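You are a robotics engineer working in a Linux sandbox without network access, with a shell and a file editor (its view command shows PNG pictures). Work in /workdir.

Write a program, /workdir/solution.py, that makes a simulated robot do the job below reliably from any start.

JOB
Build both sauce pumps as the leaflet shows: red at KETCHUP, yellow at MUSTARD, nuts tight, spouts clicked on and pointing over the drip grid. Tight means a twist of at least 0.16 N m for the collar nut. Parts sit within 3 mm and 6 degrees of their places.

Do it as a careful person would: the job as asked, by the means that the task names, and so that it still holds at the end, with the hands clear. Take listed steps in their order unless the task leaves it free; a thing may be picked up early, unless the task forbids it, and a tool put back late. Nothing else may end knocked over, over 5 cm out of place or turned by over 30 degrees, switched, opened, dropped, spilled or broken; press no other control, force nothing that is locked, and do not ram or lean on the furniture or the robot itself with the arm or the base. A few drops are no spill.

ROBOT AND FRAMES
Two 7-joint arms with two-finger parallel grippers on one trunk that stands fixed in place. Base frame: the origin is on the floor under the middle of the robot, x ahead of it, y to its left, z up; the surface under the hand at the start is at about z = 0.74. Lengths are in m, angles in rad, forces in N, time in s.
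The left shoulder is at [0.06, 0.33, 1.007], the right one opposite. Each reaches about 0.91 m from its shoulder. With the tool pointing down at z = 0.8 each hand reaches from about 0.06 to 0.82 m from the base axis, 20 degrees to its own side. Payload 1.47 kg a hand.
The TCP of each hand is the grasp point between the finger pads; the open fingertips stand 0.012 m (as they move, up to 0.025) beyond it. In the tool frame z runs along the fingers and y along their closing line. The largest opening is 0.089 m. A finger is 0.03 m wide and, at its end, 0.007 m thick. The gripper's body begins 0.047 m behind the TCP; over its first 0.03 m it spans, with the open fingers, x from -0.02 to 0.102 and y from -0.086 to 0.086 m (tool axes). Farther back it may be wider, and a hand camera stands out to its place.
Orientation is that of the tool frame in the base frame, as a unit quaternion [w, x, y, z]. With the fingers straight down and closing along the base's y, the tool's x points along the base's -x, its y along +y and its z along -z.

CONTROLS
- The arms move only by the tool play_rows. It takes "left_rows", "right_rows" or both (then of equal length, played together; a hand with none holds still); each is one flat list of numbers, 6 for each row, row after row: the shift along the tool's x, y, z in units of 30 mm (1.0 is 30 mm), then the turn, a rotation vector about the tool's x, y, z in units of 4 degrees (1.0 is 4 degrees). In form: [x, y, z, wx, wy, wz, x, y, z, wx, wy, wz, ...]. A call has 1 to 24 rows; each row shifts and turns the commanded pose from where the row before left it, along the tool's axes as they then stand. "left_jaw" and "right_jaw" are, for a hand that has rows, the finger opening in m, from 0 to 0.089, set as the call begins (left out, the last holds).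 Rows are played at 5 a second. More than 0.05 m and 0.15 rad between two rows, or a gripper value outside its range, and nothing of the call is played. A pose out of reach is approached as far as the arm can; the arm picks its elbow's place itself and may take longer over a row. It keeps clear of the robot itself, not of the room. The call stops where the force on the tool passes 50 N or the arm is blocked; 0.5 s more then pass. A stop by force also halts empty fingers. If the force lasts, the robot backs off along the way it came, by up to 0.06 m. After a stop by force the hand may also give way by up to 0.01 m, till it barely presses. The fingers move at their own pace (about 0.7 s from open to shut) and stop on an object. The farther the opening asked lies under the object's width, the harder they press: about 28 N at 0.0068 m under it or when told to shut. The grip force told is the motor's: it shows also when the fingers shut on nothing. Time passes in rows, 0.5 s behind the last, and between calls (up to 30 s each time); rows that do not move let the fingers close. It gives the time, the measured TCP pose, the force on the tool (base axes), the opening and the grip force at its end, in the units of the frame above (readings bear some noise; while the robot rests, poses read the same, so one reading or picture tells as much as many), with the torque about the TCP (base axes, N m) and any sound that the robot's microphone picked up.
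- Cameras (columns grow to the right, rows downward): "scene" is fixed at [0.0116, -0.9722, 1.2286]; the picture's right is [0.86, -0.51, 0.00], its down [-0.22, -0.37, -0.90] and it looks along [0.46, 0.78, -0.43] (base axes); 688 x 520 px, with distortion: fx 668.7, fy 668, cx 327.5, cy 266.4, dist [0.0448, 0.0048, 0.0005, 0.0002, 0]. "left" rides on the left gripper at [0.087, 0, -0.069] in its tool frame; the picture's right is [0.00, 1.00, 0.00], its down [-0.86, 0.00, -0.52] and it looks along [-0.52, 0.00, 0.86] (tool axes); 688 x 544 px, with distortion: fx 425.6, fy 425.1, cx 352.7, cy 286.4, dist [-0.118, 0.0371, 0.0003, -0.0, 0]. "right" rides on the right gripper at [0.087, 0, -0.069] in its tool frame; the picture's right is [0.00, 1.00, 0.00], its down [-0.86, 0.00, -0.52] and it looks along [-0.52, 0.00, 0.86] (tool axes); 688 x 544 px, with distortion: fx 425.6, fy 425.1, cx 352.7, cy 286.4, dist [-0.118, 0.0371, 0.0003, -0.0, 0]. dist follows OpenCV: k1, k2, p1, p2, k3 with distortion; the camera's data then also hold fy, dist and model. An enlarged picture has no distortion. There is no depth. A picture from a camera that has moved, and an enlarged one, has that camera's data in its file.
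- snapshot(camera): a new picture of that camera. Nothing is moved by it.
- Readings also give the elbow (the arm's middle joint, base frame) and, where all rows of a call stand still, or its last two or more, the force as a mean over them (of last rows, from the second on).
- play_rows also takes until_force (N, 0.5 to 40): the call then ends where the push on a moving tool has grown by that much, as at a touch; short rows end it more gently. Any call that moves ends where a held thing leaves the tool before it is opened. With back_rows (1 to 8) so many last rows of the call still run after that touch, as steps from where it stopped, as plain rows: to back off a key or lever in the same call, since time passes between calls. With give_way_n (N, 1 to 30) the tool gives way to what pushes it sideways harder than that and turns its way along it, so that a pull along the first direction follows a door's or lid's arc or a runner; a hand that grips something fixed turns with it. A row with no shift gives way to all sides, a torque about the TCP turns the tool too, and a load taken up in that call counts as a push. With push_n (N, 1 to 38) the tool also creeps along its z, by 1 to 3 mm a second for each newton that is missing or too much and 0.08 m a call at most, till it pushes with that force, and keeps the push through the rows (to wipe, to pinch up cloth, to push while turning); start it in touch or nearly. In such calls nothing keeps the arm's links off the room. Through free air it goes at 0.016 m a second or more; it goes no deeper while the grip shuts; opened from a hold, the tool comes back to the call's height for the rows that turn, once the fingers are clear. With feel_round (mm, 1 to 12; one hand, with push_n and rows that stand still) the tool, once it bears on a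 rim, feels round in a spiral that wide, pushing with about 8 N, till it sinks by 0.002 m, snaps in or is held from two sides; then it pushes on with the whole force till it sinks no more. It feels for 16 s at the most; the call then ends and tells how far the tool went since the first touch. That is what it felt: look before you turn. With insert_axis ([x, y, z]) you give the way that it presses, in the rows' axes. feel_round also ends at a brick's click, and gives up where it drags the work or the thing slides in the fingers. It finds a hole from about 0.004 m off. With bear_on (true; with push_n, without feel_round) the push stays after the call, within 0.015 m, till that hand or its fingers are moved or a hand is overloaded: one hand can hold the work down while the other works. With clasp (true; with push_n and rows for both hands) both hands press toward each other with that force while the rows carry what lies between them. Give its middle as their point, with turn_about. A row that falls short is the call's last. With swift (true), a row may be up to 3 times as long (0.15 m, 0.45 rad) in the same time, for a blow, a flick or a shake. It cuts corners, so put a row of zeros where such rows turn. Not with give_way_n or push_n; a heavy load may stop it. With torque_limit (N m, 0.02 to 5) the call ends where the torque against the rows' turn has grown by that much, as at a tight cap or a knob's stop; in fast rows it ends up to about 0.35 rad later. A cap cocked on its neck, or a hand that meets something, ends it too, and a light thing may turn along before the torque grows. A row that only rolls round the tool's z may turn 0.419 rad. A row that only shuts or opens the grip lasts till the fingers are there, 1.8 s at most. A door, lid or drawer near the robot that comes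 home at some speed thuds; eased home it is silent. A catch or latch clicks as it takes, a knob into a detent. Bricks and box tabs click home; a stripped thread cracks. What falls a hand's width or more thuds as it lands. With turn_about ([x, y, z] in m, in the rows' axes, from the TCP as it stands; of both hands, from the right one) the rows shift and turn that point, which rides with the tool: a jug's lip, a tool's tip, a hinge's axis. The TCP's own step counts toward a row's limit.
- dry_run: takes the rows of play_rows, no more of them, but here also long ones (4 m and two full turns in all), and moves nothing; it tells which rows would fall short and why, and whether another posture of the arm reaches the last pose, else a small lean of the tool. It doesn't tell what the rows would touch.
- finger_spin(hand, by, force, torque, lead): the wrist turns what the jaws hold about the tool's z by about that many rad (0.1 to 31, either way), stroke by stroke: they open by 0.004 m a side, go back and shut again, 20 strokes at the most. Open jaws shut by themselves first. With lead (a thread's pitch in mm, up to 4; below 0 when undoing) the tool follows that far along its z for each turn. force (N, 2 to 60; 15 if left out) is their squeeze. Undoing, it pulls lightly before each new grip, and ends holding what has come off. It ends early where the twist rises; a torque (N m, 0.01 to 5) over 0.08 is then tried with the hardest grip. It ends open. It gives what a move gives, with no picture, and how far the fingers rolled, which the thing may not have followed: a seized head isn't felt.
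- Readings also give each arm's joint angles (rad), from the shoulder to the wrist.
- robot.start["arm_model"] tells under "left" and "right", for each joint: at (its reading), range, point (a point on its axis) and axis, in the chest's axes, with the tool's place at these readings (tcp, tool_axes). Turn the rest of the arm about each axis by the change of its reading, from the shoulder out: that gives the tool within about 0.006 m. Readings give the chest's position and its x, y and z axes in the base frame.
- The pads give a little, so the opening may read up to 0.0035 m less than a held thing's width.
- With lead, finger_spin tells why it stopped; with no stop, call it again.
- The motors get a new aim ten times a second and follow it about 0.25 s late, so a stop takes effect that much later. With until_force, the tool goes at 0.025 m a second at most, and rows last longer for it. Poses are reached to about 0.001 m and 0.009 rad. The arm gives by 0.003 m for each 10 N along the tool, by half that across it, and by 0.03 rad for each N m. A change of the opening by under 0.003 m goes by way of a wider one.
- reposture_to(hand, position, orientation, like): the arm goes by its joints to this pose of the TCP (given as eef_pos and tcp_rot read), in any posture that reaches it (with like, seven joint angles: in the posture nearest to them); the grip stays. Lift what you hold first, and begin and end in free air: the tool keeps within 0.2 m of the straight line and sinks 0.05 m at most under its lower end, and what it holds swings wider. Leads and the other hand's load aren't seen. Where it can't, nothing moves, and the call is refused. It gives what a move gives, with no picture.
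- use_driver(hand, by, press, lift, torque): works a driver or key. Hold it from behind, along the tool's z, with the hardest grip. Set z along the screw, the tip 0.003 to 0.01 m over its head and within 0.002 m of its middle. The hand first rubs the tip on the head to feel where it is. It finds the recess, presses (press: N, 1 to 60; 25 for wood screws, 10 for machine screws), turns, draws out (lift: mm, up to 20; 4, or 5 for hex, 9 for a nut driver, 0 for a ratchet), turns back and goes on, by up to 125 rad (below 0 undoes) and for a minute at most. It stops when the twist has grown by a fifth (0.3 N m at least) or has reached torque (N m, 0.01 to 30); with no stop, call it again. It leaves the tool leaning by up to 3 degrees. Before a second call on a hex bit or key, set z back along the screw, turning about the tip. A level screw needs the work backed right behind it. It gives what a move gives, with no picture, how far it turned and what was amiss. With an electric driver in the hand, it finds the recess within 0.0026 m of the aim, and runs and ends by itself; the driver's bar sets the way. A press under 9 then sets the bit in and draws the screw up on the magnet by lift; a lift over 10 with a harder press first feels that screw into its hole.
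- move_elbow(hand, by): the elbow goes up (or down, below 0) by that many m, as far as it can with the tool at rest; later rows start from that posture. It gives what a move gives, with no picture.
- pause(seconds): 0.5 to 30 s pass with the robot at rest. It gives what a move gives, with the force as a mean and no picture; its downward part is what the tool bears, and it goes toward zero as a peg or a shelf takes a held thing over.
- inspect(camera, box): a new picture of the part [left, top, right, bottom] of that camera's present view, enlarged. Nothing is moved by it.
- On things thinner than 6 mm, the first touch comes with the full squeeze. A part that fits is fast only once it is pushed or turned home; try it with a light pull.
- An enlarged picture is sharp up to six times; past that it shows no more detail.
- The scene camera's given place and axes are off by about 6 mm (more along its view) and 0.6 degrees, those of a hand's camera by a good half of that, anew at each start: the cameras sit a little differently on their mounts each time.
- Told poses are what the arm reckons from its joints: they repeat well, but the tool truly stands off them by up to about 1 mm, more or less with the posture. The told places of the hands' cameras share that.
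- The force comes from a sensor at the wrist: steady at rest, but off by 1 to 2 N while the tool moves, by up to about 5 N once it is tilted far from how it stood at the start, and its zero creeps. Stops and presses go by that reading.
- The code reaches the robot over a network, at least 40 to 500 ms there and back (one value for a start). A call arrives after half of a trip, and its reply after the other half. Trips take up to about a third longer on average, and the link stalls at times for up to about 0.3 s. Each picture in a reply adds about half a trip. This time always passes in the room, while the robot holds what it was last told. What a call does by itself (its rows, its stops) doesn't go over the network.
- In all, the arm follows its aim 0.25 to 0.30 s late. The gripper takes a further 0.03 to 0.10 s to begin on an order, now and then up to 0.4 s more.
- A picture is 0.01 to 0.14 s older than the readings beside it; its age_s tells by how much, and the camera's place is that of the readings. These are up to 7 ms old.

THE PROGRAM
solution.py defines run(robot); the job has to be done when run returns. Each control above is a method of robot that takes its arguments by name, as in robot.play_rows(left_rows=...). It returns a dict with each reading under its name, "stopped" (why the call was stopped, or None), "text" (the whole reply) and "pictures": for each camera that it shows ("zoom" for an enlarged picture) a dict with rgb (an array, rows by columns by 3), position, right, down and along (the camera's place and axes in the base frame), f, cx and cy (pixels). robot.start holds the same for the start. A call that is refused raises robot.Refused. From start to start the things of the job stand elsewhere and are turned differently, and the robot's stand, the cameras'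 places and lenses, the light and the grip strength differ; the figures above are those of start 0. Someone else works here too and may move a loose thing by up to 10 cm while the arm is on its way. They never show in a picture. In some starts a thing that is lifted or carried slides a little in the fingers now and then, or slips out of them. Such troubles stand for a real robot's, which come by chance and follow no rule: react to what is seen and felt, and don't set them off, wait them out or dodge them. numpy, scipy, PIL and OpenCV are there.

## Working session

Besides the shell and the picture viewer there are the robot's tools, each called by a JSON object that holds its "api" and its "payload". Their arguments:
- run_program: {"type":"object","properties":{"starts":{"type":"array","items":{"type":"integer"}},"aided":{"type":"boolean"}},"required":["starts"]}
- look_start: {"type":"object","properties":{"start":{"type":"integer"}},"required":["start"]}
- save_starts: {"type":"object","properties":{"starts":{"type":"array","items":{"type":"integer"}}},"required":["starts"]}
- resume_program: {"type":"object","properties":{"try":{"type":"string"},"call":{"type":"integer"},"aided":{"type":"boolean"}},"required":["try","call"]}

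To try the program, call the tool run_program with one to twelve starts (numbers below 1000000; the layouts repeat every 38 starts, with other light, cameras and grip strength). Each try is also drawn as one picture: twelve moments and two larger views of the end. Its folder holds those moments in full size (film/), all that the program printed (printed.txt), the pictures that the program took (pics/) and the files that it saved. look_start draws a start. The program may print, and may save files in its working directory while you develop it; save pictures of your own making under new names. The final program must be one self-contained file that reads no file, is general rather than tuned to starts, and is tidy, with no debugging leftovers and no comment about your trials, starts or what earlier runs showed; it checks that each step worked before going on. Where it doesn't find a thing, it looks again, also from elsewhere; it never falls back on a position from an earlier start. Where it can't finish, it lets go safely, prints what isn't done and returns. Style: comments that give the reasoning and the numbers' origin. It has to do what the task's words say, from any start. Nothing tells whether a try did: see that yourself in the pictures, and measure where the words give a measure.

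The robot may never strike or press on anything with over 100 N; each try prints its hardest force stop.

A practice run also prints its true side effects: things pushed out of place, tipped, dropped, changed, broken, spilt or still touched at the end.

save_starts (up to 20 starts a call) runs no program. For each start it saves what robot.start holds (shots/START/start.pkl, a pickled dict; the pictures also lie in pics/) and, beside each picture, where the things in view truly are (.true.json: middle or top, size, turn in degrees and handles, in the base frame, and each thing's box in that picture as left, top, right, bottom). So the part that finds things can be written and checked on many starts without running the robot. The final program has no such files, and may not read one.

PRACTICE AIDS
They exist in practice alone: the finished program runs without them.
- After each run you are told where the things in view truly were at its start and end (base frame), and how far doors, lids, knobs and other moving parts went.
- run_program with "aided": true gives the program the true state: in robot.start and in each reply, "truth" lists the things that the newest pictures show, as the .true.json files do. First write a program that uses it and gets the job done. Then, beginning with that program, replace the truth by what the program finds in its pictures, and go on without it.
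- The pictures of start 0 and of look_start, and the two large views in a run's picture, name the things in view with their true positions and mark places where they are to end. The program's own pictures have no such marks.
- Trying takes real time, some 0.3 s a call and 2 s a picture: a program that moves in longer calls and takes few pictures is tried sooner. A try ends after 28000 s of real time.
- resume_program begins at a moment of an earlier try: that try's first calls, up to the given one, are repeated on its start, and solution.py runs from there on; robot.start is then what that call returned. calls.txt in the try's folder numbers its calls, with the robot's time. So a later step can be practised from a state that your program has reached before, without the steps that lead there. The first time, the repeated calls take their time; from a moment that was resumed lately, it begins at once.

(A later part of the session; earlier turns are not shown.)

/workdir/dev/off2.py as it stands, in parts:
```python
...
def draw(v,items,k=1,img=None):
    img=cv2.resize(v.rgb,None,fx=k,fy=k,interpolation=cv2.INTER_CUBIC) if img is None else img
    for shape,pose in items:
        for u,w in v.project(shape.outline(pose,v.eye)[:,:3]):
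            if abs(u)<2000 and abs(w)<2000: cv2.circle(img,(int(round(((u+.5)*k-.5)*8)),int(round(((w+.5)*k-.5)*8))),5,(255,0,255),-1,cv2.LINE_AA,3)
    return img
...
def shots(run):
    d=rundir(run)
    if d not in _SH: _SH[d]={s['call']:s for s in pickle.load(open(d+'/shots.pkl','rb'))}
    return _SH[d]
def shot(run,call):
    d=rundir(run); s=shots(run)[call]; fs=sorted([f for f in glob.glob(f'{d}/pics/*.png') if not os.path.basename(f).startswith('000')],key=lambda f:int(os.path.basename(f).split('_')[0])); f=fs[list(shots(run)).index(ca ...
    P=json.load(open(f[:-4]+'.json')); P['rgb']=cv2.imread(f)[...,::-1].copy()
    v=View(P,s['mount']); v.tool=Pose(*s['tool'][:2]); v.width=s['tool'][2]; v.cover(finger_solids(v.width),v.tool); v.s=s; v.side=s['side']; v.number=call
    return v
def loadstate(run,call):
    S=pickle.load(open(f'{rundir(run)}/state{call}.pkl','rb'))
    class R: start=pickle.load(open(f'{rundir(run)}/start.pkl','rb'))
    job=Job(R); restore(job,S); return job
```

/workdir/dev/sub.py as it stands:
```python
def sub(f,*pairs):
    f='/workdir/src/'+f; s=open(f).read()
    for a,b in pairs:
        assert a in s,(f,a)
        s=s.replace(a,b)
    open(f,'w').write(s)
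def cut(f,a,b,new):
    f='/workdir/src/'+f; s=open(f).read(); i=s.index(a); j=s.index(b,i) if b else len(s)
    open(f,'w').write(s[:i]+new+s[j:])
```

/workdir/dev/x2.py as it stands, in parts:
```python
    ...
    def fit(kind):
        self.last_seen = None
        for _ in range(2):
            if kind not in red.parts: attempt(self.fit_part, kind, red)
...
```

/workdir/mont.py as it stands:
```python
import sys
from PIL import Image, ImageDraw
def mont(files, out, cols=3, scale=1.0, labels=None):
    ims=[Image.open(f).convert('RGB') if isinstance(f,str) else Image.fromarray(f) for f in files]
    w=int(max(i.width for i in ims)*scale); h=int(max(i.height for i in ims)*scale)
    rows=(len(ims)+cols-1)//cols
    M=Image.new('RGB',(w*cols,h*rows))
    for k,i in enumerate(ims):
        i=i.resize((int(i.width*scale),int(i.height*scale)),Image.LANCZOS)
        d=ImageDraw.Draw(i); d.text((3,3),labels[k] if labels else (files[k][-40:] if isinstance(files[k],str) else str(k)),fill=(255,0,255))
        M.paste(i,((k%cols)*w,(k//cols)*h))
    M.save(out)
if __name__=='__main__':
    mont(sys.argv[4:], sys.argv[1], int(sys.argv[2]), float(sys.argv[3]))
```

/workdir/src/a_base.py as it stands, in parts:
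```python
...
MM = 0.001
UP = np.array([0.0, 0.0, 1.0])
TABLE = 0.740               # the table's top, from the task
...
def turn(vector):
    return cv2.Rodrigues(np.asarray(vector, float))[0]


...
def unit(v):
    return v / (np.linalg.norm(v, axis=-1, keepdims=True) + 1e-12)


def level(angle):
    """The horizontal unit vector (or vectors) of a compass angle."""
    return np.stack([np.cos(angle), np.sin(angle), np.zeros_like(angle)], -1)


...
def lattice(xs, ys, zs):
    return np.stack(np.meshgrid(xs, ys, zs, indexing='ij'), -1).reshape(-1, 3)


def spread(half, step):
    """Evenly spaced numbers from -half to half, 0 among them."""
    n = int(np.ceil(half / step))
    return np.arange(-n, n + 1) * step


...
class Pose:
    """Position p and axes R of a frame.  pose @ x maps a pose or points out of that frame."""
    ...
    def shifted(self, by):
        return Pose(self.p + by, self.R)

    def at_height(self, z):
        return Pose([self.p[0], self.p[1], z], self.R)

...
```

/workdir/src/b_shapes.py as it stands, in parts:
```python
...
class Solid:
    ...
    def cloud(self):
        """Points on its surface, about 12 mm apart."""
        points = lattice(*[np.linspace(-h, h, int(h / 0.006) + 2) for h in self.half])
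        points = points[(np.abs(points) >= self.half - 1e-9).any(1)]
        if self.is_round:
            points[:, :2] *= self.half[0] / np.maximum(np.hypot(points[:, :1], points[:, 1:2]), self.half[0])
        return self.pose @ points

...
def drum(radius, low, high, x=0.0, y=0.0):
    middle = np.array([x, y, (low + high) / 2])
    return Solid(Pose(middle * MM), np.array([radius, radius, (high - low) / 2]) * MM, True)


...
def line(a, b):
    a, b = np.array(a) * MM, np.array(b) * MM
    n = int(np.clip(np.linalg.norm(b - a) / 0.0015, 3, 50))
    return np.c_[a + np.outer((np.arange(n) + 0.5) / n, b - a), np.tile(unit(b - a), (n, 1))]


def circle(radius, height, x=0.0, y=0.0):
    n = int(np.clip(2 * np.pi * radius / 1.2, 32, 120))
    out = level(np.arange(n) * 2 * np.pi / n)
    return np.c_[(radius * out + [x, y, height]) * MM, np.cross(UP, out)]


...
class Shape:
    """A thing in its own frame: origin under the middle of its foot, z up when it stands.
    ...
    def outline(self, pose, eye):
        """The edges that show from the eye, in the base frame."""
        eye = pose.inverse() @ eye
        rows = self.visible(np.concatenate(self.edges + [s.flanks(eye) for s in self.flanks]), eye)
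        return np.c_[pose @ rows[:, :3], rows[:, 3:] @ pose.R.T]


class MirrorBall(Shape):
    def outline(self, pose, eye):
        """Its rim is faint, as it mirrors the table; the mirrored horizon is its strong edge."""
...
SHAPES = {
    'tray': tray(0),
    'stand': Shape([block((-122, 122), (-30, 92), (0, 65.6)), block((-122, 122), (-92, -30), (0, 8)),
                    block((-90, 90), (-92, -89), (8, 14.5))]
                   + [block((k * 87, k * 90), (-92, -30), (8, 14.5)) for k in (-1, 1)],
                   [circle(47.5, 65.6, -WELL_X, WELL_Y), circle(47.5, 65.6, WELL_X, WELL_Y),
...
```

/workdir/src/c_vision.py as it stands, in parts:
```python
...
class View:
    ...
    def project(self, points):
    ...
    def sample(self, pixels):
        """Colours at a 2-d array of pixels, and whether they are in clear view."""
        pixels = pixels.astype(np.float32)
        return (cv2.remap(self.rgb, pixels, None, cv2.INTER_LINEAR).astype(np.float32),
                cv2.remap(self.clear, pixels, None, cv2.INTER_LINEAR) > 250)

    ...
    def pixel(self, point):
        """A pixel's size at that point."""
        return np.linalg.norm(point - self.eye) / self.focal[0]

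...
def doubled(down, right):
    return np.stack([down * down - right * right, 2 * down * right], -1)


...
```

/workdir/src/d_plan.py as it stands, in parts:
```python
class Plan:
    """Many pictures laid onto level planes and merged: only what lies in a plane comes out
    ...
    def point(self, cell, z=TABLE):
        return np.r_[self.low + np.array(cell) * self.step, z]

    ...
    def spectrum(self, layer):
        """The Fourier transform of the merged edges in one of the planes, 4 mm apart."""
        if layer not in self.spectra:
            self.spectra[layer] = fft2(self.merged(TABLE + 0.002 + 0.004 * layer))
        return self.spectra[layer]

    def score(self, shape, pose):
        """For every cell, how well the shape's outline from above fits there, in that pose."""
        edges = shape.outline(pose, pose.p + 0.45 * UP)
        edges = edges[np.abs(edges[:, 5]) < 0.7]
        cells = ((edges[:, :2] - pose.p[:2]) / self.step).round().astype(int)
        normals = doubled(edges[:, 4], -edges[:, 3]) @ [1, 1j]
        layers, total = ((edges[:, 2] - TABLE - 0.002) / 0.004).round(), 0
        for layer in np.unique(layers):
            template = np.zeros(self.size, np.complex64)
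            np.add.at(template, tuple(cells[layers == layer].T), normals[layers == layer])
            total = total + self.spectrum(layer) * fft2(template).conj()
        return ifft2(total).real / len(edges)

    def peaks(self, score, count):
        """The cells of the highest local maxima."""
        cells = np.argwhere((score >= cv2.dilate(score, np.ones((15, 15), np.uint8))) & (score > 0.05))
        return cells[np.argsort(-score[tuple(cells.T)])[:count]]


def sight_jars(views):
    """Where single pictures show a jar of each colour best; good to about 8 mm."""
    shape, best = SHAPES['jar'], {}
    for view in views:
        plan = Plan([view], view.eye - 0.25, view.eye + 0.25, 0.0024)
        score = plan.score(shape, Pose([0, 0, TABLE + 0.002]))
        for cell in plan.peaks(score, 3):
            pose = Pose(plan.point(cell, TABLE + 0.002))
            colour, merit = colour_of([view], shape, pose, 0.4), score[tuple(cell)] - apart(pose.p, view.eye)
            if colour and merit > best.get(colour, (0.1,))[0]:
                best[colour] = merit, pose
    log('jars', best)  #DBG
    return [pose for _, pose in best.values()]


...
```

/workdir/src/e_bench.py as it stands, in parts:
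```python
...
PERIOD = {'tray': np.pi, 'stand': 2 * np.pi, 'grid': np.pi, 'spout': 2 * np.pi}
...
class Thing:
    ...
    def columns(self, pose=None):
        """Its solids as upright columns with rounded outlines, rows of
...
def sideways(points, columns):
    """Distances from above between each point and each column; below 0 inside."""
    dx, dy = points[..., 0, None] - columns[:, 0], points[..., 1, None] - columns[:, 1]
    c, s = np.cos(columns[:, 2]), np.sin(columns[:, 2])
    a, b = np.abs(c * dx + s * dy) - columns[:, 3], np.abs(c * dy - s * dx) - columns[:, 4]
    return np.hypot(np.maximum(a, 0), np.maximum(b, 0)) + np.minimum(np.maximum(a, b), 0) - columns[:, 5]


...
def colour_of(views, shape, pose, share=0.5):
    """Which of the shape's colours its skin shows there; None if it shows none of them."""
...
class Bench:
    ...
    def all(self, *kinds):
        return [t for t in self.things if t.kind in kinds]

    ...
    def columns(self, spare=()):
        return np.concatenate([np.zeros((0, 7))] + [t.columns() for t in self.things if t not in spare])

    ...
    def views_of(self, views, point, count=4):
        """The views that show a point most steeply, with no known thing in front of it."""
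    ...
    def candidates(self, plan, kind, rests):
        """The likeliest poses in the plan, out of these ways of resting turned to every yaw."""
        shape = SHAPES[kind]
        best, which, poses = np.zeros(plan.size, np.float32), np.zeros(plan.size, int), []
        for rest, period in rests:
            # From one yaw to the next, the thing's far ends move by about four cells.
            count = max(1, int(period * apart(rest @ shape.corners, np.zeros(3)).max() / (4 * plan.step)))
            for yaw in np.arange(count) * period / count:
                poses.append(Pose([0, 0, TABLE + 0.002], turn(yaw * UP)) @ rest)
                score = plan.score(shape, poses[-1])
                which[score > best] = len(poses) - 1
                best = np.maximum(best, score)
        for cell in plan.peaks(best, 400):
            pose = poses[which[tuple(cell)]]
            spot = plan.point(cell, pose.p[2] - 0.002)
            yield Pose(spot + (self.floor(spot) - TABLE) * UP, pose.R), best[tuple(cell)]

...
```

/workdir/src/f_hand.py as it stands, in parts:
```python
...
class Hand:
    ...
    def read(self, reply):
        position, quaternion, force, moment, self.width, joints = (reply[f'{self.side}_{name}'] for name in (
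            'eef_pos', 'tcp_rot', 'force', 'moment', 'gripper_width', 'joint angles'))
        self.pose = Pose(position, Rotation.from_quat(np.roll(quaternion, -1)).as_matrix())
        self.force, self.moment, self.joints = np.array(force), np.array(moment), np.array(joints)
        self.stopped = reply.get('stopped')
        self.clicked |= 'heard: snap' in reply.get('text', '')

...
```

```bash
cd /workdir; for d in runs/027_* runs/028_* runs/034_* runs/024_*; do echo $d $(stat -c %y $d/start.pkl | cut -c12-19) $(stat -c %y $d/log.txt | cut -c12-19) $(grep -c "^    c" $d/log.txt) $(grep -h "^STEP" $d/log.txt | tail -1 | cut -c1-60); done; grep -n "stroke" -B8 runs/028_start4/log.txt | sed -n 1,40p | cut -c1-170
```

```text
runs/027_start1 22:10:44 22:46:03 542 STEP spout yellow c844 cpu 83 wall 2028
runs/027_start11 22:10:45 22:41:02 530 STEP tight nut red c587 cpu 75 wall 929
runs/027_start13 22:10:41 22:21:44 187 STEP spring yellow c360 cpu 54 wall 627
runs/027_start2 22:10:37 22:39:37 522 STEP spout yellow c820 cpu 72 wall 1676
runs/028_start11 23:43:26 00:13:51 490 STEP spout yellow c808 cpu 111 wall 1741
runs/028_start4 23:43:27 00:26:17 693 STEP spout yellow c1025 cpu 131 wall 2524
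runs/028_start6 23:43:24 23:51:36 110 STEP grid red c78 cpu 88 wall 229
runs/028_start7 23:43:24 00:18:10 523 STEP spout yellow c835 cpu 165 wall 2000
runs/034_start13 02:37:26 03:04:10 515
runs/034_start2 02:37:22 02:58:54 384
runs/034_start9 02:37:25 02:49:49 256
runs/024_start1 21:20:03 21:43:40 283 STEP spring yellow c415 cpu 53 wall 763
runs/024_start11 21:20:03 21:23:39 43 STEP grid red c78 cpu 32 wall 180
runs/024_start13 21:20:58 21:41:33 356 STEP tight nut red c524 cpu 66 wall 929
runs/024_start14 21:20:57 21:28:57 84 STEP grid red c78 cpu 24 wall 177
runs/024_start17 21:20:54 21:38:06 352 STEP tight nut red c517 cpu 56 wall 739
runs/024_start3 21:19:55 21:30:55 182 STEP cylinder red c328 cpu 65 wall 630
runs/024_start5 21:20:47 21:30:13 164 STEP ball yellow c331 cpu 56 wall 562
runs/024_start9 21:20:01 21:23:57 47 STEP grid red c78 cpu 33 wall 171
730-    c731 1348.7 r play rows=2 jaw=0.029 [678.6 -98.2 973.7 y118.2 t0.1] w28.8 f [ 0.3 -0.5 -0.5] mz-0.02 q3=0.0 q7=-1.7
731-    c732 1350.3 r play rows=3 [678.5 -98.1 930.5 y118.2 t0.1] w28.8 f [ 0.2 -0.6 -0.5] mz-0.01 q3=0.0 q7=-1.7
732-    c733 1351.8 r play rows=3 [678.5 -98.4 926.7 y118.2 t0.1] w28.8 f [ 0.  -0.9 -0.3] mz-0.02 q3=0.0 q7=-1.7
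733-    c734 1353.4 r play rows=6 force=3.0 [679.2 -98.2 919.3 y118.2 t0.1] w29.1 f [ 0.  -0.9  0.2] mz-0.01 q3=0.1 q7=-1.7 stopped in row 4 (right hand): the force on th
734-    c735 1354.8 r play rows=3 n=12 [679.3 -98.1 919.2 y118.2 t0.3] w29.5 f [-1.4 -1.3 10.2] mz-0.01 q3=0.1 q7=-1.7
735-    c736 1356.3 r play rows=3 n=12 [679.0 -98.2 919.1 y118.2 t0.3] w29.5 f [-1.  -1.2 11.6] mz-0.02 q3=0.1 q7=-1.7
736-    c737 1362.0 r play rows=24 n=12 [678.9 -97.6 917.9 y-74.5 t0.3] w29.1 f [-1.8 -1.1 11.6] mz0.01 q3=-0.5 q7=1.5
737-    c738 1363.4 r play rows=3 [678.9 -98.9 925.7 y-74.5 t0.0] w28.8 f [ 0.6 -0.5 -0.2] mz-0.02 q3=-0.5 q7=1.5
738:  stroke foot 0.8738 twist 0.030 [ 0.679  -0.0976  0.8928] [('lid', [0.68, -0.098, 0.852], -106.0), ('der', [0.68, -0.098, 0.827], -108.0)]
739-    c739 1369.1 r play rows=24 [679.1 -97.5 926.1 y95.7 t0.2] w28.8 f [ 0.5 -0.6 -0.2] mz-0.03 q3=0.1 q7=-1.3
740-    c740 1370.7 r play rows=4 [679.1 -97.8 925.6 y117.7 t0.3] w28.8 f [ 0.1 -0.6 -0.3] mz-0.02 q3=0.1 q7=-1.7
741-    c741 1372.4 r play rows=6 force=3.0 [679.5 -97.5 918.1 y117.7 t0.3] w29.1 f [ 0.  -1.   0.4] mz-0.02 q3=0.1 q7=-1.7 stopped in row 4 (right hand): the force on th
742-    c742 1373.8 r play rows=3 n=12 [679.6 -97.4 918.0 y117.7 t0.4] w29.5 f [-1.4 -1.6 11.4] mz-0.02 q3=0.1 q7=-1.7
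743-    c743 1375.3 r play rows=3 n=12 [679.2 -97.7 917.9 y117.7 t0.4] w29.5 f [-0.6 -1.1 11.6] mz-0.02 q3=0.1 q7=-1.7
744-    c744 1380.9 r play rows=24 n=12 [679.6 -97.6 916.7 y-74.3 t0.6] w29.5 f [-0.7 -0.1 12.1] mz0.00 q3=-0.4 q7=1.5
745-    c745 1382.4 r play rows=3 [679.0 -97.9 924.7 y-74.8 t0.1] w28.8 f [ 0.3 -0.9 -0.1] mz-0.02 q3=-0.4 q7=1.5
746:  stroke foot 0.8726 twist 0.020 [ 0.6798 -0.0975  0.8916] [('lid', [0.68, -0.098, 0.852], -106.0), ('der', [0.681, -0.098, 0.827], -108.0)]
747-    c746 1388.0 r play rows=24 [679.3 -97.9 924.1 y96.0 t0.2] w28.8 f [ 0.2 -0.4 -0.3] mz-0.01 q3=0.1 q7=-1.3
748-    c747 1389.7 r play rows=4 [679.4 -98.0 924.6 y118.2 t0.1] w28.8 f [ 0.5 -0.7 -0.7] mz-0.02 q3=0.2 q7=-1.6
749-    c748 1391.3 r play rows=6 force=3.0 [679.4 -98.0 917.1 y118.2 t0.0] w29.1 f [-0.1 -0.8  0.4] mz-0.02 q3=0.2 q7=-1.6 stopped in row 4 (right hand): the force on th
750-    c749 1392.7 r play rows=3 n=12 [679.5 -97.9 917.1 y118.2 t0.3] w29.5 f [-1.3 -1.2 11.4] mz-0.02 q3=0.2 q7=-1.6
751-    c750 1394.1 r play rows=3 n=12 [678.9 -98.0 916.7 y118.0 t0.5] w29.5 f [-0.5 -1.5 11.7] mz-0.01 q3=0.2 q7=-1.6
752-    c751 1399.9 r play rows=24 n=12 [679.4 -97.6 915.5 y-74.3 t0.5] w29.5 f [-0.9 -1.2 13.7] mz-0.01 q3=-0.4 q7=1.5
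753-    c752 1401.3 r play rows=3 [679.0 -98.0 923.6 y-74.5 t0.2] w28.8 f [ 0.1 -0.5 -0.3] mz-0.02 q3=-0.4 q7=1.5
754:  stroke foot 0.8714 twist 0.010 [ 0.6796 -0.0976  0.8904] [('lid', [0.68, -0.098, 0.852], -107.0), ('der', [0.681, -0.098, 0.827], -109.0)]
755-    c753 1407.0 r play rows=24 [679.3 -98.3 923.1 y95.9 t0.2] w28.8 f [ 0.2 -0.8 -0.3] mz-0.02 q3=0.2 q7=-1.3
756-    c754 1408.6 r play rows=4 [679.7 -98.7 923.5 y117.7 t0.3] w28.8 f [ 0.1 -0.7 -0.2] mz-0.02 q3=0.2 q7=-1.6
757-    c755 1410.2 r play rows=6 force=3.0 [679.6 -98.6 916.0 y117.7 t0.2] w29.1 f [ 0.1 -1.3  0.5] mz-0.02 q3=0.2 q7=-1.6 stopped in row 4 (right hand): the force on th
758-    c756 1411.7 r play rows=3 n=12 [679.7 -98.5 916.0 y117.7 t0.5] w29.5 f [-1.4 -1.4 10.5] mz-0.02 q3=0.2 q7=-1.6
759-    c757 1413.1 r play rows=3 n=12 [679.3 -98.7 915.9 y117.7 t0.6] w29.5 f [-1.3 -1.1 11.7] mz-0.02 q3=0.2 q7=-1.6
760-    c758 1418.8 r play rows=24 n=12 [679.2 -97.6 914.5 y-74.5 t0.7] w29.5 f [-0.7 -0.4 12.1] mz0.02 q3=-0.3 q7=1.5
761-    c759 1420.2 r play rows=3 [679.0 -98.4 922.5 y-74.6 t0.2] w28.8 f [ 0.1 -0.9 -0.5] mz-0.01 q3=-0.3 q7=1.6
762:  stroke foot 0.8704 twist 0.040 [ 0.6795 -0.0975  0.8894] [('lid', [0.68, -0.098, 0.852], -107.0), ('der', [0.681, -0.098, 0.827], -109.0)]
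763-    c760 1425.8 r play rows=24 [678.9 -98.2 922.7 y95.7 t0.3] w28.8 f [ 0.3 -0.7 -0.6] mz-0.01 q3=0.2 q7=-1.2
764-    c761 1427.5 r play rows=4 [678.7 -98.2 922.2 y117.9 t0.3] w28.8 f [ 0.2 -0.7 -0.6] mz-0.02 q3=0.3 q7=-1.6
765-    c762 1429.1 r play rows=6 force=3.0 [679.5 -98.4 914.9 y117.7 t0.1] w29.1 f [ 0.  -1.1  0.1] mz-0.02 q3=0.3 q7=-1.6 stopped in row 4 (right hand): the force on th
766-    c763 1430.5 r play rows=3 n=12 [679.6 -98.3 914.8 y117.8 t0.4] w29.5 f [-1.5 -1.6 11.4] mz-0.02 q3=0.3 q7=-1.6
767-    c764 1432.0 r play rows=3 n=12 [679.1 -98.6 914.8 y117.7 t0.4] w29.5 f [-0.1 -1.7 11.1] mz-0.01 q3=0.3 q7=-1.6
768-    c765 1437.6 r play rows=24 n=12 [679.5 -97.4 913.4 y-74.5 t0.8] w29.5 f [-1.2 -0.9 12.3] mz0.01 q3=-0.3 q7=1.6
769-    c766 1439.2 r play rows=3 [679.1 -98.6 920.7 y-74.4 t0.1] w28.8 f [ 0.1 -1.  -0.7] mz-0.02 q3=-0.3 q7=1.6
```

```bash
cd /workdir; cat > dev/t23.py <<'EOF'
exec(open('/workdir/dev/off2.py').read())
for run in ('034_start13','034_start9','034_start2'):
    S=shots(run)
    groups=[]
    for c,s in S.items():
        if s.get('what') in ('after','end'):
            if groups and c-groups[-1][-1]<8 and S[groups[-1][-1]]['what']==s['what']: groups[-1].append(c)
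            else: groups.append([c])
    for g in groups:
        T={}
        for c in g:
            for t in S[c]['truth']: T[(t['name'],tuple(np.round(t['centre'],2)))]=t
        print(run,g,S[g[0]]['what'],[(t['name'][-8:],(np.array(t['centre'])*1e3).astype(int).tolist(),t.get('tilt',0)) for t in T.values() if t.get('tilt',0)>2])
print(S[g[0]]['truth'][:3])
EOF
python3 dev/t23.py; ls runs/034_start9/state* runs/034_start2/state*
```

```text
034_start13 [131, 135, 139, 143] after [('auce jar', [690, -412, 799], 7)]
034_start13 [209, 213, 217, 221] after [('pump lid', [361, 71, 752], 177), ('cylinder', [97, 175, 64], 87), ('auce jar', [678, -361, 791], 90), (' plunger', [655, -417, 755], 96)]
034_start13 [614, 618, 622, 626] after [('pump lid', [361, 71, 752], 177), ('cylinder', [97, 175, 64], 87), ('lve ball', [583, -120, 756], 34), ('n spring', [493, 367, 752], 90), ('auce jar', [678, -361, 791], 90), ('lve ball', [696, -155, 748], 19), ('n spring', [616, -171, 760], 90), (' plunger', [655, -417, 755], 96)]
034_start13 [678, 682, 686, 690] after [('pump lid', [361, 71, 752], 177), ('cylinder', [97, 175, 64], 87), ('lve ball', [583, -120, 756], 34), ('n spring', [493, 367, 752], 90), ('ion ring', [526, 148, 755], 90), ('auce jar', [678, -361, 791], 90), ('lve ball', [696, -155, 748], 19), ('n spring', [616, -171, 760], 90), (' plunger', [655, -417, 755], 96), ('ion ring', [559, 139, 755], 90)]
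034_start13 [694, 698, 702, 706, 711, 715, 719, 723] end [('pump lid', [361, 71, 752], 177), ('cylinder', [97, 176, 64], 87), ('lve ball', [583, -120, 756], 34), ('n spring', [493, 367, 752], 90), ('ion ring', [526, 148, 755], 90), ('auce jar', [678, -361, 791], 90), ('lve ball', [696, -155, 748], 19), ('n spring', [616, -171, 760], 90), (' plunger', [655, -417, 755], 96), ('ion ring', [559, 139, 755], 90)]
034_start9 [129, 133, 137, 141] after [('auce jar', [614, -271, 786], 90)]
034_start9 [233, 237, 241, 245] after [('pump lid', [447, -20, 760], 154), ('cylinder', [349, -43, 766], 98), ('auce jar', [613, -228, 786], 90)]
034_start9 [331, 335, 339, 343] after [('pump lid', [447, -20, 760], 154), ('cylinder', [349, -43, 766], 98), ('lve ball', [675, -548, 752], 53), ('auce jar', [613, -228, 786], 90), ('lve ball', [415, -212, 756], 67), ('n spring', [537, -267, 752], 90), (' plunger', [416, -192, 758], 94)]
034_start9 [392, 396, 400, 404] after [('pump lid', [441, -20, 759], 156), ('cylinder', [349, -43, 766], 98), ('lve ball', [675, -548, 752], 53), ('auce jar', [613, -228, 786], 90), ('lve ball', [415, -212, 756], 67), ('n spring', [537, -267, 752], 90), (' plunger', [416, -192, 758], 94), ('llar nut', [384, 100, 765], 90)]
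034_start9 [408, 412, 416, 420, 425, 429, 433, 437] end [('pump lid', [441, -20, 759], 156), ('cylinder', [349, -43, 766], 98), ('lve ball', [675, -548, 752], 53), ('auce jar', [613, -228, 786], 90), ('lve ball', [415, -212, 756], 67), ('n spring', [537, -267, 752], 90), (' plunger', [416, -192, 758], 94), ('llar nut', [384, 100, 765], 90)]
034_start2 [114, 118, 122, 126] after [('rip grid', [524, -84, 763], 11), ('lve ball', [374, 292, 752], 114), ('auce jar', [608, -491, 799], 14)]
034_start2 [363, 367, 371, 375] after [('rip grid', [525, -81, 762], 11), ('cylinder', [482, 45, 797], 46), ('lve ball', [374, 292, 752], 113), ('auce jar', [608, -491, 799], 14), ('pump lid', [334, 123, 759], 159)]
034_start2 [442, 446, 450, 454] after [('rip grid', [525, -81, 762], 11), ('cylinder', [483, 45, 796], 47), ('lve ball', [444, -21, 814], 130), ('n spring', [649, 10, 759], 90), ('auce jar', [608, -491, 799], 14), ('pump lid', [334, 123, 759], 159), ('n spring', [484, -12, 777], 12), (' plunger', [498, 39, 813], 91)]
034_start2 [517, 521, 525, 529] after [('rip grid', [525, -81, 762], 11), ('cylinder', [475, 36, 797], 47), ('lve ball', [434, -6, 812], 53), ('n spring', [649, 10, 759], 90), ('ion ring', [469, 13, 755], 180), ('auce jar', [608, -491, 799], 14), ('pump lid', [334, 123, 759], 159), ('n spring', [479, -9, 778], 17), (' plunger', [493, 42, 813], 91), ('ion ring', [531, -66, 773], 32)]
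034_start2 [534, 538, 542, 546, 551, 555, 559, 563] end [('rip grid', [525, -81, 762], 11), ('cylinder', [475, 36, 797], 47), ('lve ball', [434, -6, 812], 53), ('n spring', [649, 10, 759], 90), ('ion ring', [469, 13, 755], 180), ('auce jar', [608, -491, 799], 14), ('pump lid', [334, 123, 759], 159), ('n spring', [479, -9, 778], 17), (' plunger', [493, 42, 813], 91), ('ion ring', [531, -66, 773], 32)]
[{'name': 'sauce pump stand', 'centre': [0.537, -0.011, 0.773], 'size': [0.244, 0.184, 0.066], 'yaw': -9.0, 'tilt': 0, 'foot_top_z': [0.74, 0.806]}, {'name': 'drip grid', 'centre': [0.525, -0.081, 0.762], 'size': [0.17, 0.055, 0.018], 'yaw': -9.0, 'tilt': 11, 'foot_top_z': [0.748, 0.776]}, {'name': 'red sauce jar', 'centre': [0.59, 0.261, 0.794], 'size': [0.094, 0.094, 0.1], 'yaw': -124.0, 'tilt': 0, 'foot_top_z': [0.744, 0.844]}]
runs/034_start2/state127.pkl
runs/034_start2/state376.pkl
runs/034_start2/state455.pkl
runs/034_start2/state530.pkl
runs/034_start2/state564.pkl
runs/034_start9/state142.pkl
runs/034_start9/state246.pkl
runs/034_start9/state344.pkl
runs/034_start9/state405.pkl
runs/034_start9/state438.pkl
```

```bash
cd /workdir; cp -r src src_bak_0330; cat > dev/t24.py <<'EOF'
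exec(open('/workdir/dev/off2.py').read())
# crops of fallen parts, from several views
def crop(run,calls,c,half=0.04,k=200):
    out=[]
    for call in calls:
        v=shot(run,call); u=v.project(np.array(c)*1e-3); r=half/v.pixel(np.array(c)*1e-3)
        M=np.array([[k/2/r,0,k/2-u[0]*k/2/r],[0,k/2/r,k/2-u[1]*k/2/r]]); out.append(cv2.warpAffine(v.rgb,M,(k,k),flags=cv2.INTER_CUBIC))
    return np.hstack(out)
rows=[crop('034_start9',[392,396,400,404],(349,-43,766),0.07,300),crop('034_start9',[392,396,400,404],(440,65,760),0.06,300),crop('034_start9',[392,396,400,404],(537,-267,752),0.04,300),crop('034_start9',[392,396,400,404],(441,-20,759),0.06,300)]
cv2.imwrite('v/a.png',np.vstack(rows)[...,::-1])
EOF
python3 dev/t24.py
```

```text
(no output)
```

View /workdir/v/a.png

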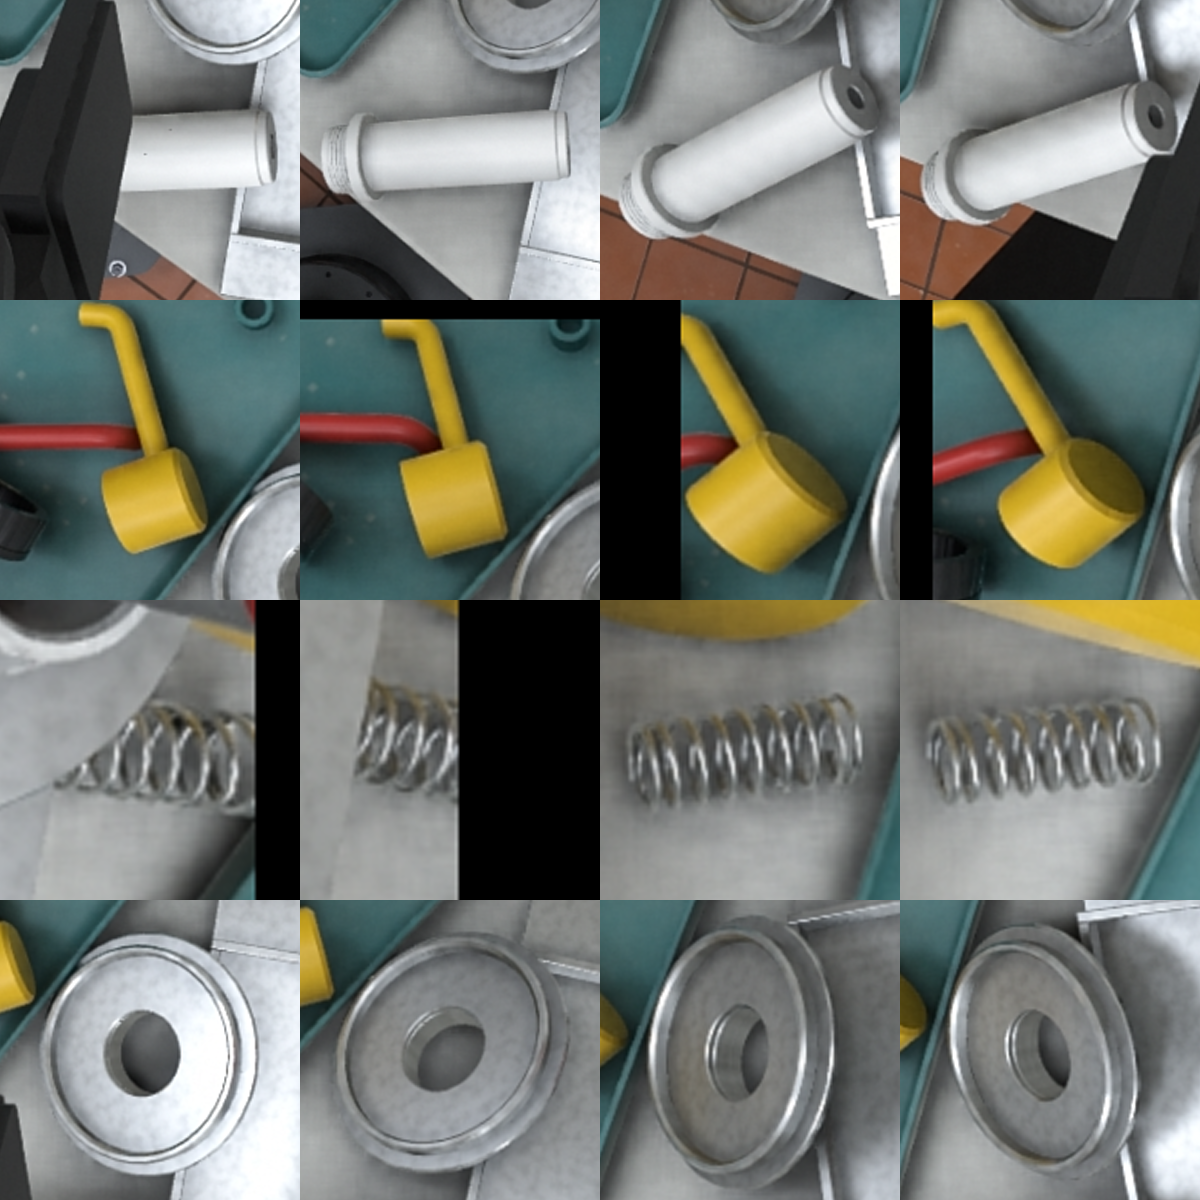

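```bash
cd /workdir; cat > src/e2_fallen.py <<'EOF'

# ---------------------------------------------------------------- fallen parts

def all_round(kind, edges=(), flanks=(), skin=(), solids=None):
    """A part's shape with what shows only once it has fallen over."""
    shape = SHAPES[kind]
    return Shape(solids or shape.solids, [*shape.edges, *edges], [*shape.flanks, *flanks], shape.colour, [*shape.skin, *skin])


def helix(radius, low, high, turns):
    angles = np.linspace(0, 2 * np.pi * turns, 24 * turns)
    points = (radius * level(angles) + np.outer(np.linspace(low, high, len(angles)), UP)) * MM
    return np.c_[points, unit(np.gradient(points, axis=0))]


FALLEN = {
    'grid': SHAPES['grid'],
    'jar': all_round('jar', [circle(46, 0.5)], skin=[circle(46.4, 30), circle(30, 0)]),
    'lid': all_round('lid', [circle(47.4, 7), circle(42, 0.5), circle(39, 0.5), circle(16.8, 7)], skin=[circle(28, 7)],
                     solids=SHAPES['lid'].solids[:2]),
    'cylinder': all_round('cylinder', [circle(21, 93.3), circle(5.5, 0)], [drum(16, 99, 110)]),
    'ball': SHAPES['ball'],
    'spring': all_round('spring', [helix(11.3, 1, 53, 8)]),
    'plunger': all_round('plunger', [circle(12, 0.3)], [drum(12, 1, 13)], [circle(12, 7)]),
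    'nut': all_round('nut', [circle(16.5, 0)], [drum(22, 1, 18)]),
    'ring': all_round('ring', [circle(6.6, 0)]),
    'spout': all_round('spout', [circle(6.3, 0)], skin=[line((20, y, 20.25), (75, y, 20.25)) for y in (-4.4, 4.4)]),
}
# Heights over the table on which a part may come to rest: table or tray, the stand's apron,
# rims and holders, the grid, the stand's top, and the lids.
LEDGES = np.array([2, 10, 14, 26, 66, 110]) * MM


def attitudes(kind, step):
    """All the ways a part may lie, so close together that its ends move by three steps at most."""
    shape = FALLEN[kind]
    angle = 6 * step / np.linalg.norm(np.ptp(shape.corners, axis=0)[1:] if kind not in PERIOD else np.ptp(shape.corners, axis=0))
    yaws = lambda share: np.linspace(0, PERIOD.get(kind, 2 * np.pi), int(share * PERIOD.get(kind, 2 * np.pi) / angle) + 1, endpoint=False)
    if kind in PERIOD:  # a long part lies nearly level, rolled about its length
        rolls = spread(0.5, 0.25) if kind == 'grid' else np.arange(12) * np.pi / 6
        return [turn(yaw * UP) @ turn([0, pitch, 0]) @ turn([roll, 0, 0])
                for yaw in yaws(1) for pitch in (0, -0.14, 0.14) for roll in rolls]
    most = {'ball': 0, 'spring': np.pi / 2, 'ring': np.pi / 2}.get(kind, np.pi)  # both ends of these are alike
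    tilts = np.linspace(0, most, 2 * int(np.ceil(most / angle / 2)) + 1)
    return [turn(yaw * UP) @ turn([tilt, 0, 0]) for tilt in tilts for yaw in yaws(np.sin(tilt))]


class Searcher:
    """Finds a part in whatever way it lies."""

    def __init__(self, bench, views, kind):
        self.bench, self.views, self.kind, self.shape = bench, views, kind, FALLEN[kind]
        self.columns = bench.columns(spare=bench.all('leaflet'))
        self.cloud = np.concatenate([solid.cloud() for solid in SHAPES[kind].solids])
        self.middle = (self.cloud.min(0) + self.cloud.max(0)) / 2

    def rests(self, pose, slack):
        """Whether, within that slack, the part bears on something and sinks into nothing."""
        points = pose @ self.cloud
        inside, floor = sideways(points, self.columns), self.bench.floor(pose.p)
        sunk, borne = ((np.where(inside < margin, self.columns[:, 6], floor).max(1) - points[:, 2]).max() for margin in (-slack, slack))
        return sunk < slack and borne > -slack

    def candidates(self, low, high):
        """Poses at which the outline fits the merged pictures, the best first."""
        reach = np.linalg.norm(self.cloud - self.middle, axis=1).max()
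        plan = Plan(self.views, low, high, 0.0024 if reach > 0.04 else 0.0016)
        cells = lattice(*[plan.low[k] + plan.step * np.arange(plan.size[k]) for k in (0, 1)], [0])
        ground = np.full(len(cells), TABLE)
        for column in self.columns:
            ground = np.maximum(ground, column[6] * (sideways(cells, column[None])[:, 0] < 0))
        ground, around = ground.reshape(plan.size) - TABLE, np.ones([2 * int(reach / plan.step) + 1] * 2, np.uint8)
        ledges = [(z, cv2.dilate(np.uint8(np.abs(ground - z) < 0.0035), around) * (ground < z + reach)) for z in LEDGES]
        ledges, masks = zip(*[ledge for ledge in ledges if ledge[1].any()])
        found = []
        for R in attitudes(self.kind, plan.step):
            pose = Pose(-R @ self.middle, R).at_height(TABLE - (self.cloud @ R[2]).min())
            scores = plan.score(self.shape, pose, ledges) * masks
            best = scores.max(0)
            for i, j in plan.peaks(best, 4):
                found.append((best[i, j], pose.shifted(plan.point((i, j), ledges[scores[:, i, j].argmax()]))))
        found.sort(key=lambda f: -f[0])
        return found

    def settle(self, pose):
        """Fit a pose freely.  Gives how well the views agree with it, and the thing."""
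        views = self.bench.views_of(self.views, np.r_[(pose @ self.middle)[:2], (pose @ self.cloud)[:, 2].max()])
        if len(views) < 2 or not colour_of(views, self.shape, pose, 0.25):
            return None
        turns = [0] * 3 if self.kind == 'ball' else [0.1, 0.1, 0.1 * (self.kind in (*PERIOD, 'spring'))]
        for _ in range(2):
            pose, shares = fit(views, self.shape, pose, [0.005] * 3 + turns, Pose(pose @ self.middle, pose.R))
        colour = colour_of(views, self.shape, pose)
        if colour and self.rests(pose, 0.003):
            return shares, Thing(self.kind, pose, colour if self.shape.colour == 'sauce' else None)
EOF
python3 - <<'EOF'
exec(open('/workdir/dev/sub.py').read())
cut('d_plan.py','    def score(self, shape, pose):','    def peaks(','''    def score(self, shape, pose, lifts=(0.0,)):
        """For each lift and every cell, how well the shape's outline from above fits there."""
        edges = shape.outline(pose, pose.p + 0.45 * UP)
        edges = edges[np.abs(edges[:, 5]) < 0.7]
        cells = ((edges[:, :2] - [0, 0]) / self.step).round().astype(int)
        normals = doubled(edges[:, 4], -edges[:, 3]) @ [1, 1j]
        layers, totals = ((edges[:, 2] + lifts[0] - TABLE - 0.002) / 0.004).round(), [0] * len(lifts)
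        for layer in np.unique(layers):
            template = np.zeros(self.size, np.complex64)
            np.add.at(template, tuple(cells[layers == layer].T), normals[layers == layer])
            template = fft2(template).conj()
            for i, lift in enumerate(lifts):
                totals[i] = totals[i] + self.spectrum(layer + round((lift - lifts[0]) / 0.004)) * template
        return ifft2(np.array(totals)).real / len(edges)

''')
sub('d_plan.py',("cells = ((edges[:, :2] - [0, 0]) / self.step)","cells = (edges[:, :2] / self.step)"),("score = plan.score(shape, Pose([0, 0, TABLE + 0.002]))","score, = plan.score(shape, Pose([0, 0, TABLE + 0.002]))"))
sub('e_bench.py',("score = plan.score(shape, poses[-1])","score, = plan.score(shape, poses[-1])"))
EOF
mv src/e_bench.py src/e1_bench.py
cat > dev/t25.py <<'EOF'
exec(open('/workdir/dev/off2.py').read())
CASES=[('034_start9',405,[392,396,400,404],k,c) for k,c in (('cylinder',(349,-43,766)),('lid',(441,-20,759)),('jar',(613,-228,786)),('spring',(537,-267,752)),('plunger',(416,-192,758)),('nut',(384,100,765)),('spout',(440,65,760)),('ball',(415,-212,756)))]
CASES+=[('034_start13',691,[678,682,686,690],k,c) for k,c in (('ball',(583,-120,756)),('spring',(616,-171,760)),('ring',(526,148,755)),('lid',(361,71,752)),('grid',(475,-107,765)))]
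CASES+=[('034_start2',530,[517,521,525,529],k,c) for k,c in (('grid',(525,-81,762)),('ball',(434,-6,812)),('spring',(649,10,759)),('plunger',(493,42,813)),('ring',(531,-66,773)),('lid',(334,123,759)))]
if __name__=='__main__':
  ims=[]
  for n in map(int,sys.argv[1:]):
    run,st,calls,kind,c=CASES[n]; c=np.array(c)*1e-3
    job=loadstate(run,st); views=[shot(run,k) for k in calls]; mid=np.mean([v.eye for v in views],0)
    S=Searcher(job.bench,views,kind); t0=time.time(); F=S.candidates(mid-0.3,mid+0.3); t1=time.time()
    res=[]; tried=[]; rank=None
    for sc,p in F:
        pts=p@S.cloud[::7]
        if not S.rests(p,0.006): continue
        if any(np.abs(p@S.middle-q@S.middle).max()<0.004 and np.abs(p.R[:,2]-q.R[:,2]).max()<0.15 for q in tried): continue
        tried.append(p); r=S.settle(p)
        if r: res.append((np.sort(r[0])[-3:].mean(),sc,len(tried),r[1],r[0]))
        if len(res)>=30 or len(tried)>600: break
    res.sort(key=lambda r:-r[0])
    print(n,kind,len(F)//4,f'{t1-t0:.1f}s {time.time()-t1:.1f}s',len(tried))
    good=[r for r in res if np.linalg.norm(r[3].pose@S.middle-c)<0.015]; bad=[r for r in res if r not in good]
    for r in good[:2]+bad[:2]: print('   ','G' if r in good else 'B',f'{r[0]:.2f} sc{r[1]:.2f} #{r[2]}',((r[3].pose@S.middle-c)*1e3).round(1),f'tilt {np.degrees(np.arccos(r[3].pose.R[2,2])):.0f}',r[4].round(2))
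    for r in (good[:1] or [None])+(bad[:1] or [None]):
        if r is None: ims.append(np.zeros((200,200,3),np.uint8)); continue
        P=r[3].pose; v=job.bench.views_of(views,P@S.middle+0.02*UP); v=(v or views)[0]; im=draw(v,[(S.shape,P)],3); u=(v.project(P@S.middle)+.5)*3; rad=3*1.3*np.linalg.norm(S.cloud-S.middle,axis=1).max()/v.pixel(P.p)
        ims.append(cv2.warpAffine(im,np.array([[100/rad,0,100-u[0]*100/rad],[0,100/rad,100-u[1]*100/rad]]),(200,200),flags=cv2.INTER_AREA))
  while len(ims)%6: ims.append(ims[0]*0)
  cv2.imwrite('v/a.png',np.vstack([np.hstack(ims[i:i+6]) for i in range(0,len(ims),6)])[...,::-1])
EOF
timeout 570 python3 dev/t25.py 0 1 2 3 4 5 6 7 8 9 10 13
```

```text
Traceback (most recent call last):
  File "/workdir/dev/t25.py", line 16, in <module>
    tried.append(p); r=S.settle(p)
                       ~~~~~~~~^^^
  File "/workdir/src/e2_fallen.py", line 88, in settle
    if len(views) < 2 or not colour_of(views, self.shape, pose, 0.25):
                             ~~~~~~~~~^^^^^^^^^^^^^^^^^^^^^^^^^^^^^^^
  File "/workdir/src/e1_bench.py", line 62, in colour_of
    seen = [v.colours(pose @ shape.visible(skin, pose.inverse() @ v.eye)[:, :3]) for v in views]
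            ~~~~~~~~~^^^^^^^^^^^^^^^^^^^^^^^^^^^^^^^^^^^^^^^^^^^^^^^^^^^^^^^^^^^
  File "/workdir/src/c_vision.py", line 70, in colours
    rgb, clear = self.sample(self.project(points)[None])
                 ~~~~~~~~~~~^^^^^^^^^^^^^^^^^^^^^^^^^^^^
  File "/workdir/src/c_vision.py", line 66, in sample
    return (cv2.remap(self.rgb, pixels, None, cv2.INTER_LINEAR).astype(np.float32),
            ~~~~~~~~~^^^^^^^^^^^^^^^^^^^^^^^^^^^^^^^^^^^^^^^^^^
cv2.error: OpenCV(4.12.0) /io/opencv/modules/imgproc/src/imgwarp.cpp:1703: error: (-215:Assertion failed) !_map1.empty() in function 'remap'
```

```bash
cd /workdir; python3 - <<'EOF'
exec(open('/workdir/dev/sub.py').read())
sub('c_vision.py',('''        pixels = pixels.astype(np.float32)
        return (cv2''','''        if pixels.size == 0:
            return np.zeros(pixels.shape[:2] + (3,)), np.zeros(pixels.shape[:2], bool)
        pixels = pixels.astype(np.float32)
        return (cv2'''))
sub('e2_fallen.py',("solids=SHAPES['lid'].solids[:2])","solids=SHAPES['lid'].solids[:2])"),("[circle(21, 93.3), circle(5.5, 0)], [drum(16, 99, 110)])","[circle(21, 93.3), circle(5.5, 0)], [drum(16, 99, 110)], [circle(15.4, 30)])"))
EOF
timeout 570 python3 dev/t25.py 0 1 2 3 4 5 6 7 8 9 10 13
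```

```text
0 cylinder 862 18.5s 4.9s 268
    G 0.68 sc0.54 #8 [-1.   0.2 -0.1] tilt 96 [0.68 0.65 0.71]
    G 0.68 sc0.53 #12 [-1.7  0.4 -3.4] tilt 92 [0.63 0.63 0.78]
    B 0.41 sc0.38 #190 [58.7  1.1 -3. ] tilt 82 [0.42 0.38 0.37 0.42]
    B 0.39 sc0.38 #202 [ 8.  -1.8 15.9] tilt 119 [0.41 0.36 0.41]
1 lid 598 13.8s 4.5s 129
    G 0.82 sc0.52 #81 [-1.8  0.1  0.1] tilt 156 [0.74 0.84 0.78 0.86]
    G 0.51 sc0.54 #53 [-2.3 -2.6  0.3] tilt 163 [0.46 0.52 0.49 0.53]
    B 0.37 sc0.50 #117 [-91.5 -30.3  30.3] tilt 73 [0.4  0.32 0.25 0.38]
    B 0.36 sc0.51 #98 [-78.7 -43.5  30. ] tilt 72 [0.34 0.34 0.41 0.26]
2 jar 1154 34.5s 3.8s 601
3 spring 268 10.5s 3.5s 212
    G 0.57 sc0.28 #209 [-0.4 -3.6  3.9] tilt 81 [0.55 0.63 0.52]
    G 0.49 sc0.32 #119 [-3.1  6.1 -1.1] tilt 90 [0.48 0.6  0.38]
    B 0.45 sc0.29 #169 [-197.3  141.4   13.4] tilt 80 [0.44 0.46]
    B 0.43 sc0.30 #154 [-153.5  352.9   26. ] tilt 91 [0.39 0.47]
4 plunger 697 11.4s 6.1s 601
    B 0.36 sc0.38 #244 [ 36.9 269.   10.9] tilt 114 [0.3  0.43 0.35]
    B 0.35 sc0.40 #200 [ 34.  266.9   1.5] tilt 82 [0.34 0.38 0.31 0.28]
5 nut 330 11.7s 8.3s 494
    G 0.53 sc0.46 #126 [ 3.  -3.6  3.8] tilt 101 [0.47 0.59]
    G 0.46 sc0.38 #397 [-6.1 -0.9  2.3] tilt 79 [0.53 0.38]
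    B 0.61 sc0.43 #210 [ 151.9 -360.3   -0.3] tilt 102 [0.67 0.55]
    B 0.47 sc0.40 #301 [ 49.9 -93.5   1.2] tilt 110 [0.41 0.5  0.42 0.5 ]
6 spout 1764 22.1s 3.7s 162
    G 0.88 sc0.55 #34 [ 6.  13.7 -0.5] tilt 90 [0.94 0.88 0.76 0.83]
    G 0.70 sc0.52 #88 [ 6.  13.5 -2.4] tilt 92 [0.68 0.59 0.63 0.79]
    B 0.96 sc0.59 #4 [ 5.7 13.5 -3.6] tilt 90 [0.96 0.86 0.95 0.98]
    B 0.96 sc0.59 #7 [ 5.7 13.5 -3.6] tilt 90 [0.96 0.86 0.95 0.98]
7 ball 1 0.4s 0.0s 4
8 ball 1 0.4s 0.0s 3
9 spring 268 10.1s 3.1s 119
    B 0.55 sc0.38 #56 [-146.8  132.4    0.7] tilt 91 [0.56 0.55 0.55]
    B 0.48 sc0.38 #51 [-142.    62.6    3.6] tilt 88 [0.45 0.59 0.4 ]
10 ring 78 2.7s 1.8s 310
    G 0.57 sc0.45 #104 [-0.   1.2  1.9] tilt 77 [0.55 0.6 ]
    G 0.57 sc0.41 #196 [2.  3.2 1.3] tilt 69 [0.63 0.51]
    B 0.88 sc0.55 #11 [33.8 -8.2 -0.9] tilt 94 [0.99 0.78]
    B 0.85 sc0.58 #1 [33.8 -8.2 -1.1] tilt 85 [0.94 0.76]
13 grid 600 7.4s 6.0s 61
    G 0.83 sc0.66 #2 [-1.9  0.5 -1. ] tilt 10 [0.85 0.87 0.78]
    G 0.81 sc0.67 #1 [-1.9  0.6 -1. ] tilt 10 [0.83 0.83 0.78]
    B 0.56 sc0.49 #11 [26.3 -3.4  0.6] tilt 6 [0.58 0.56 0.54 0.49]
    B 0.54 sc0.51 #7 [-32.7   5.7  -0.7] tilt 8 [0.52 0.57 0.53]
```

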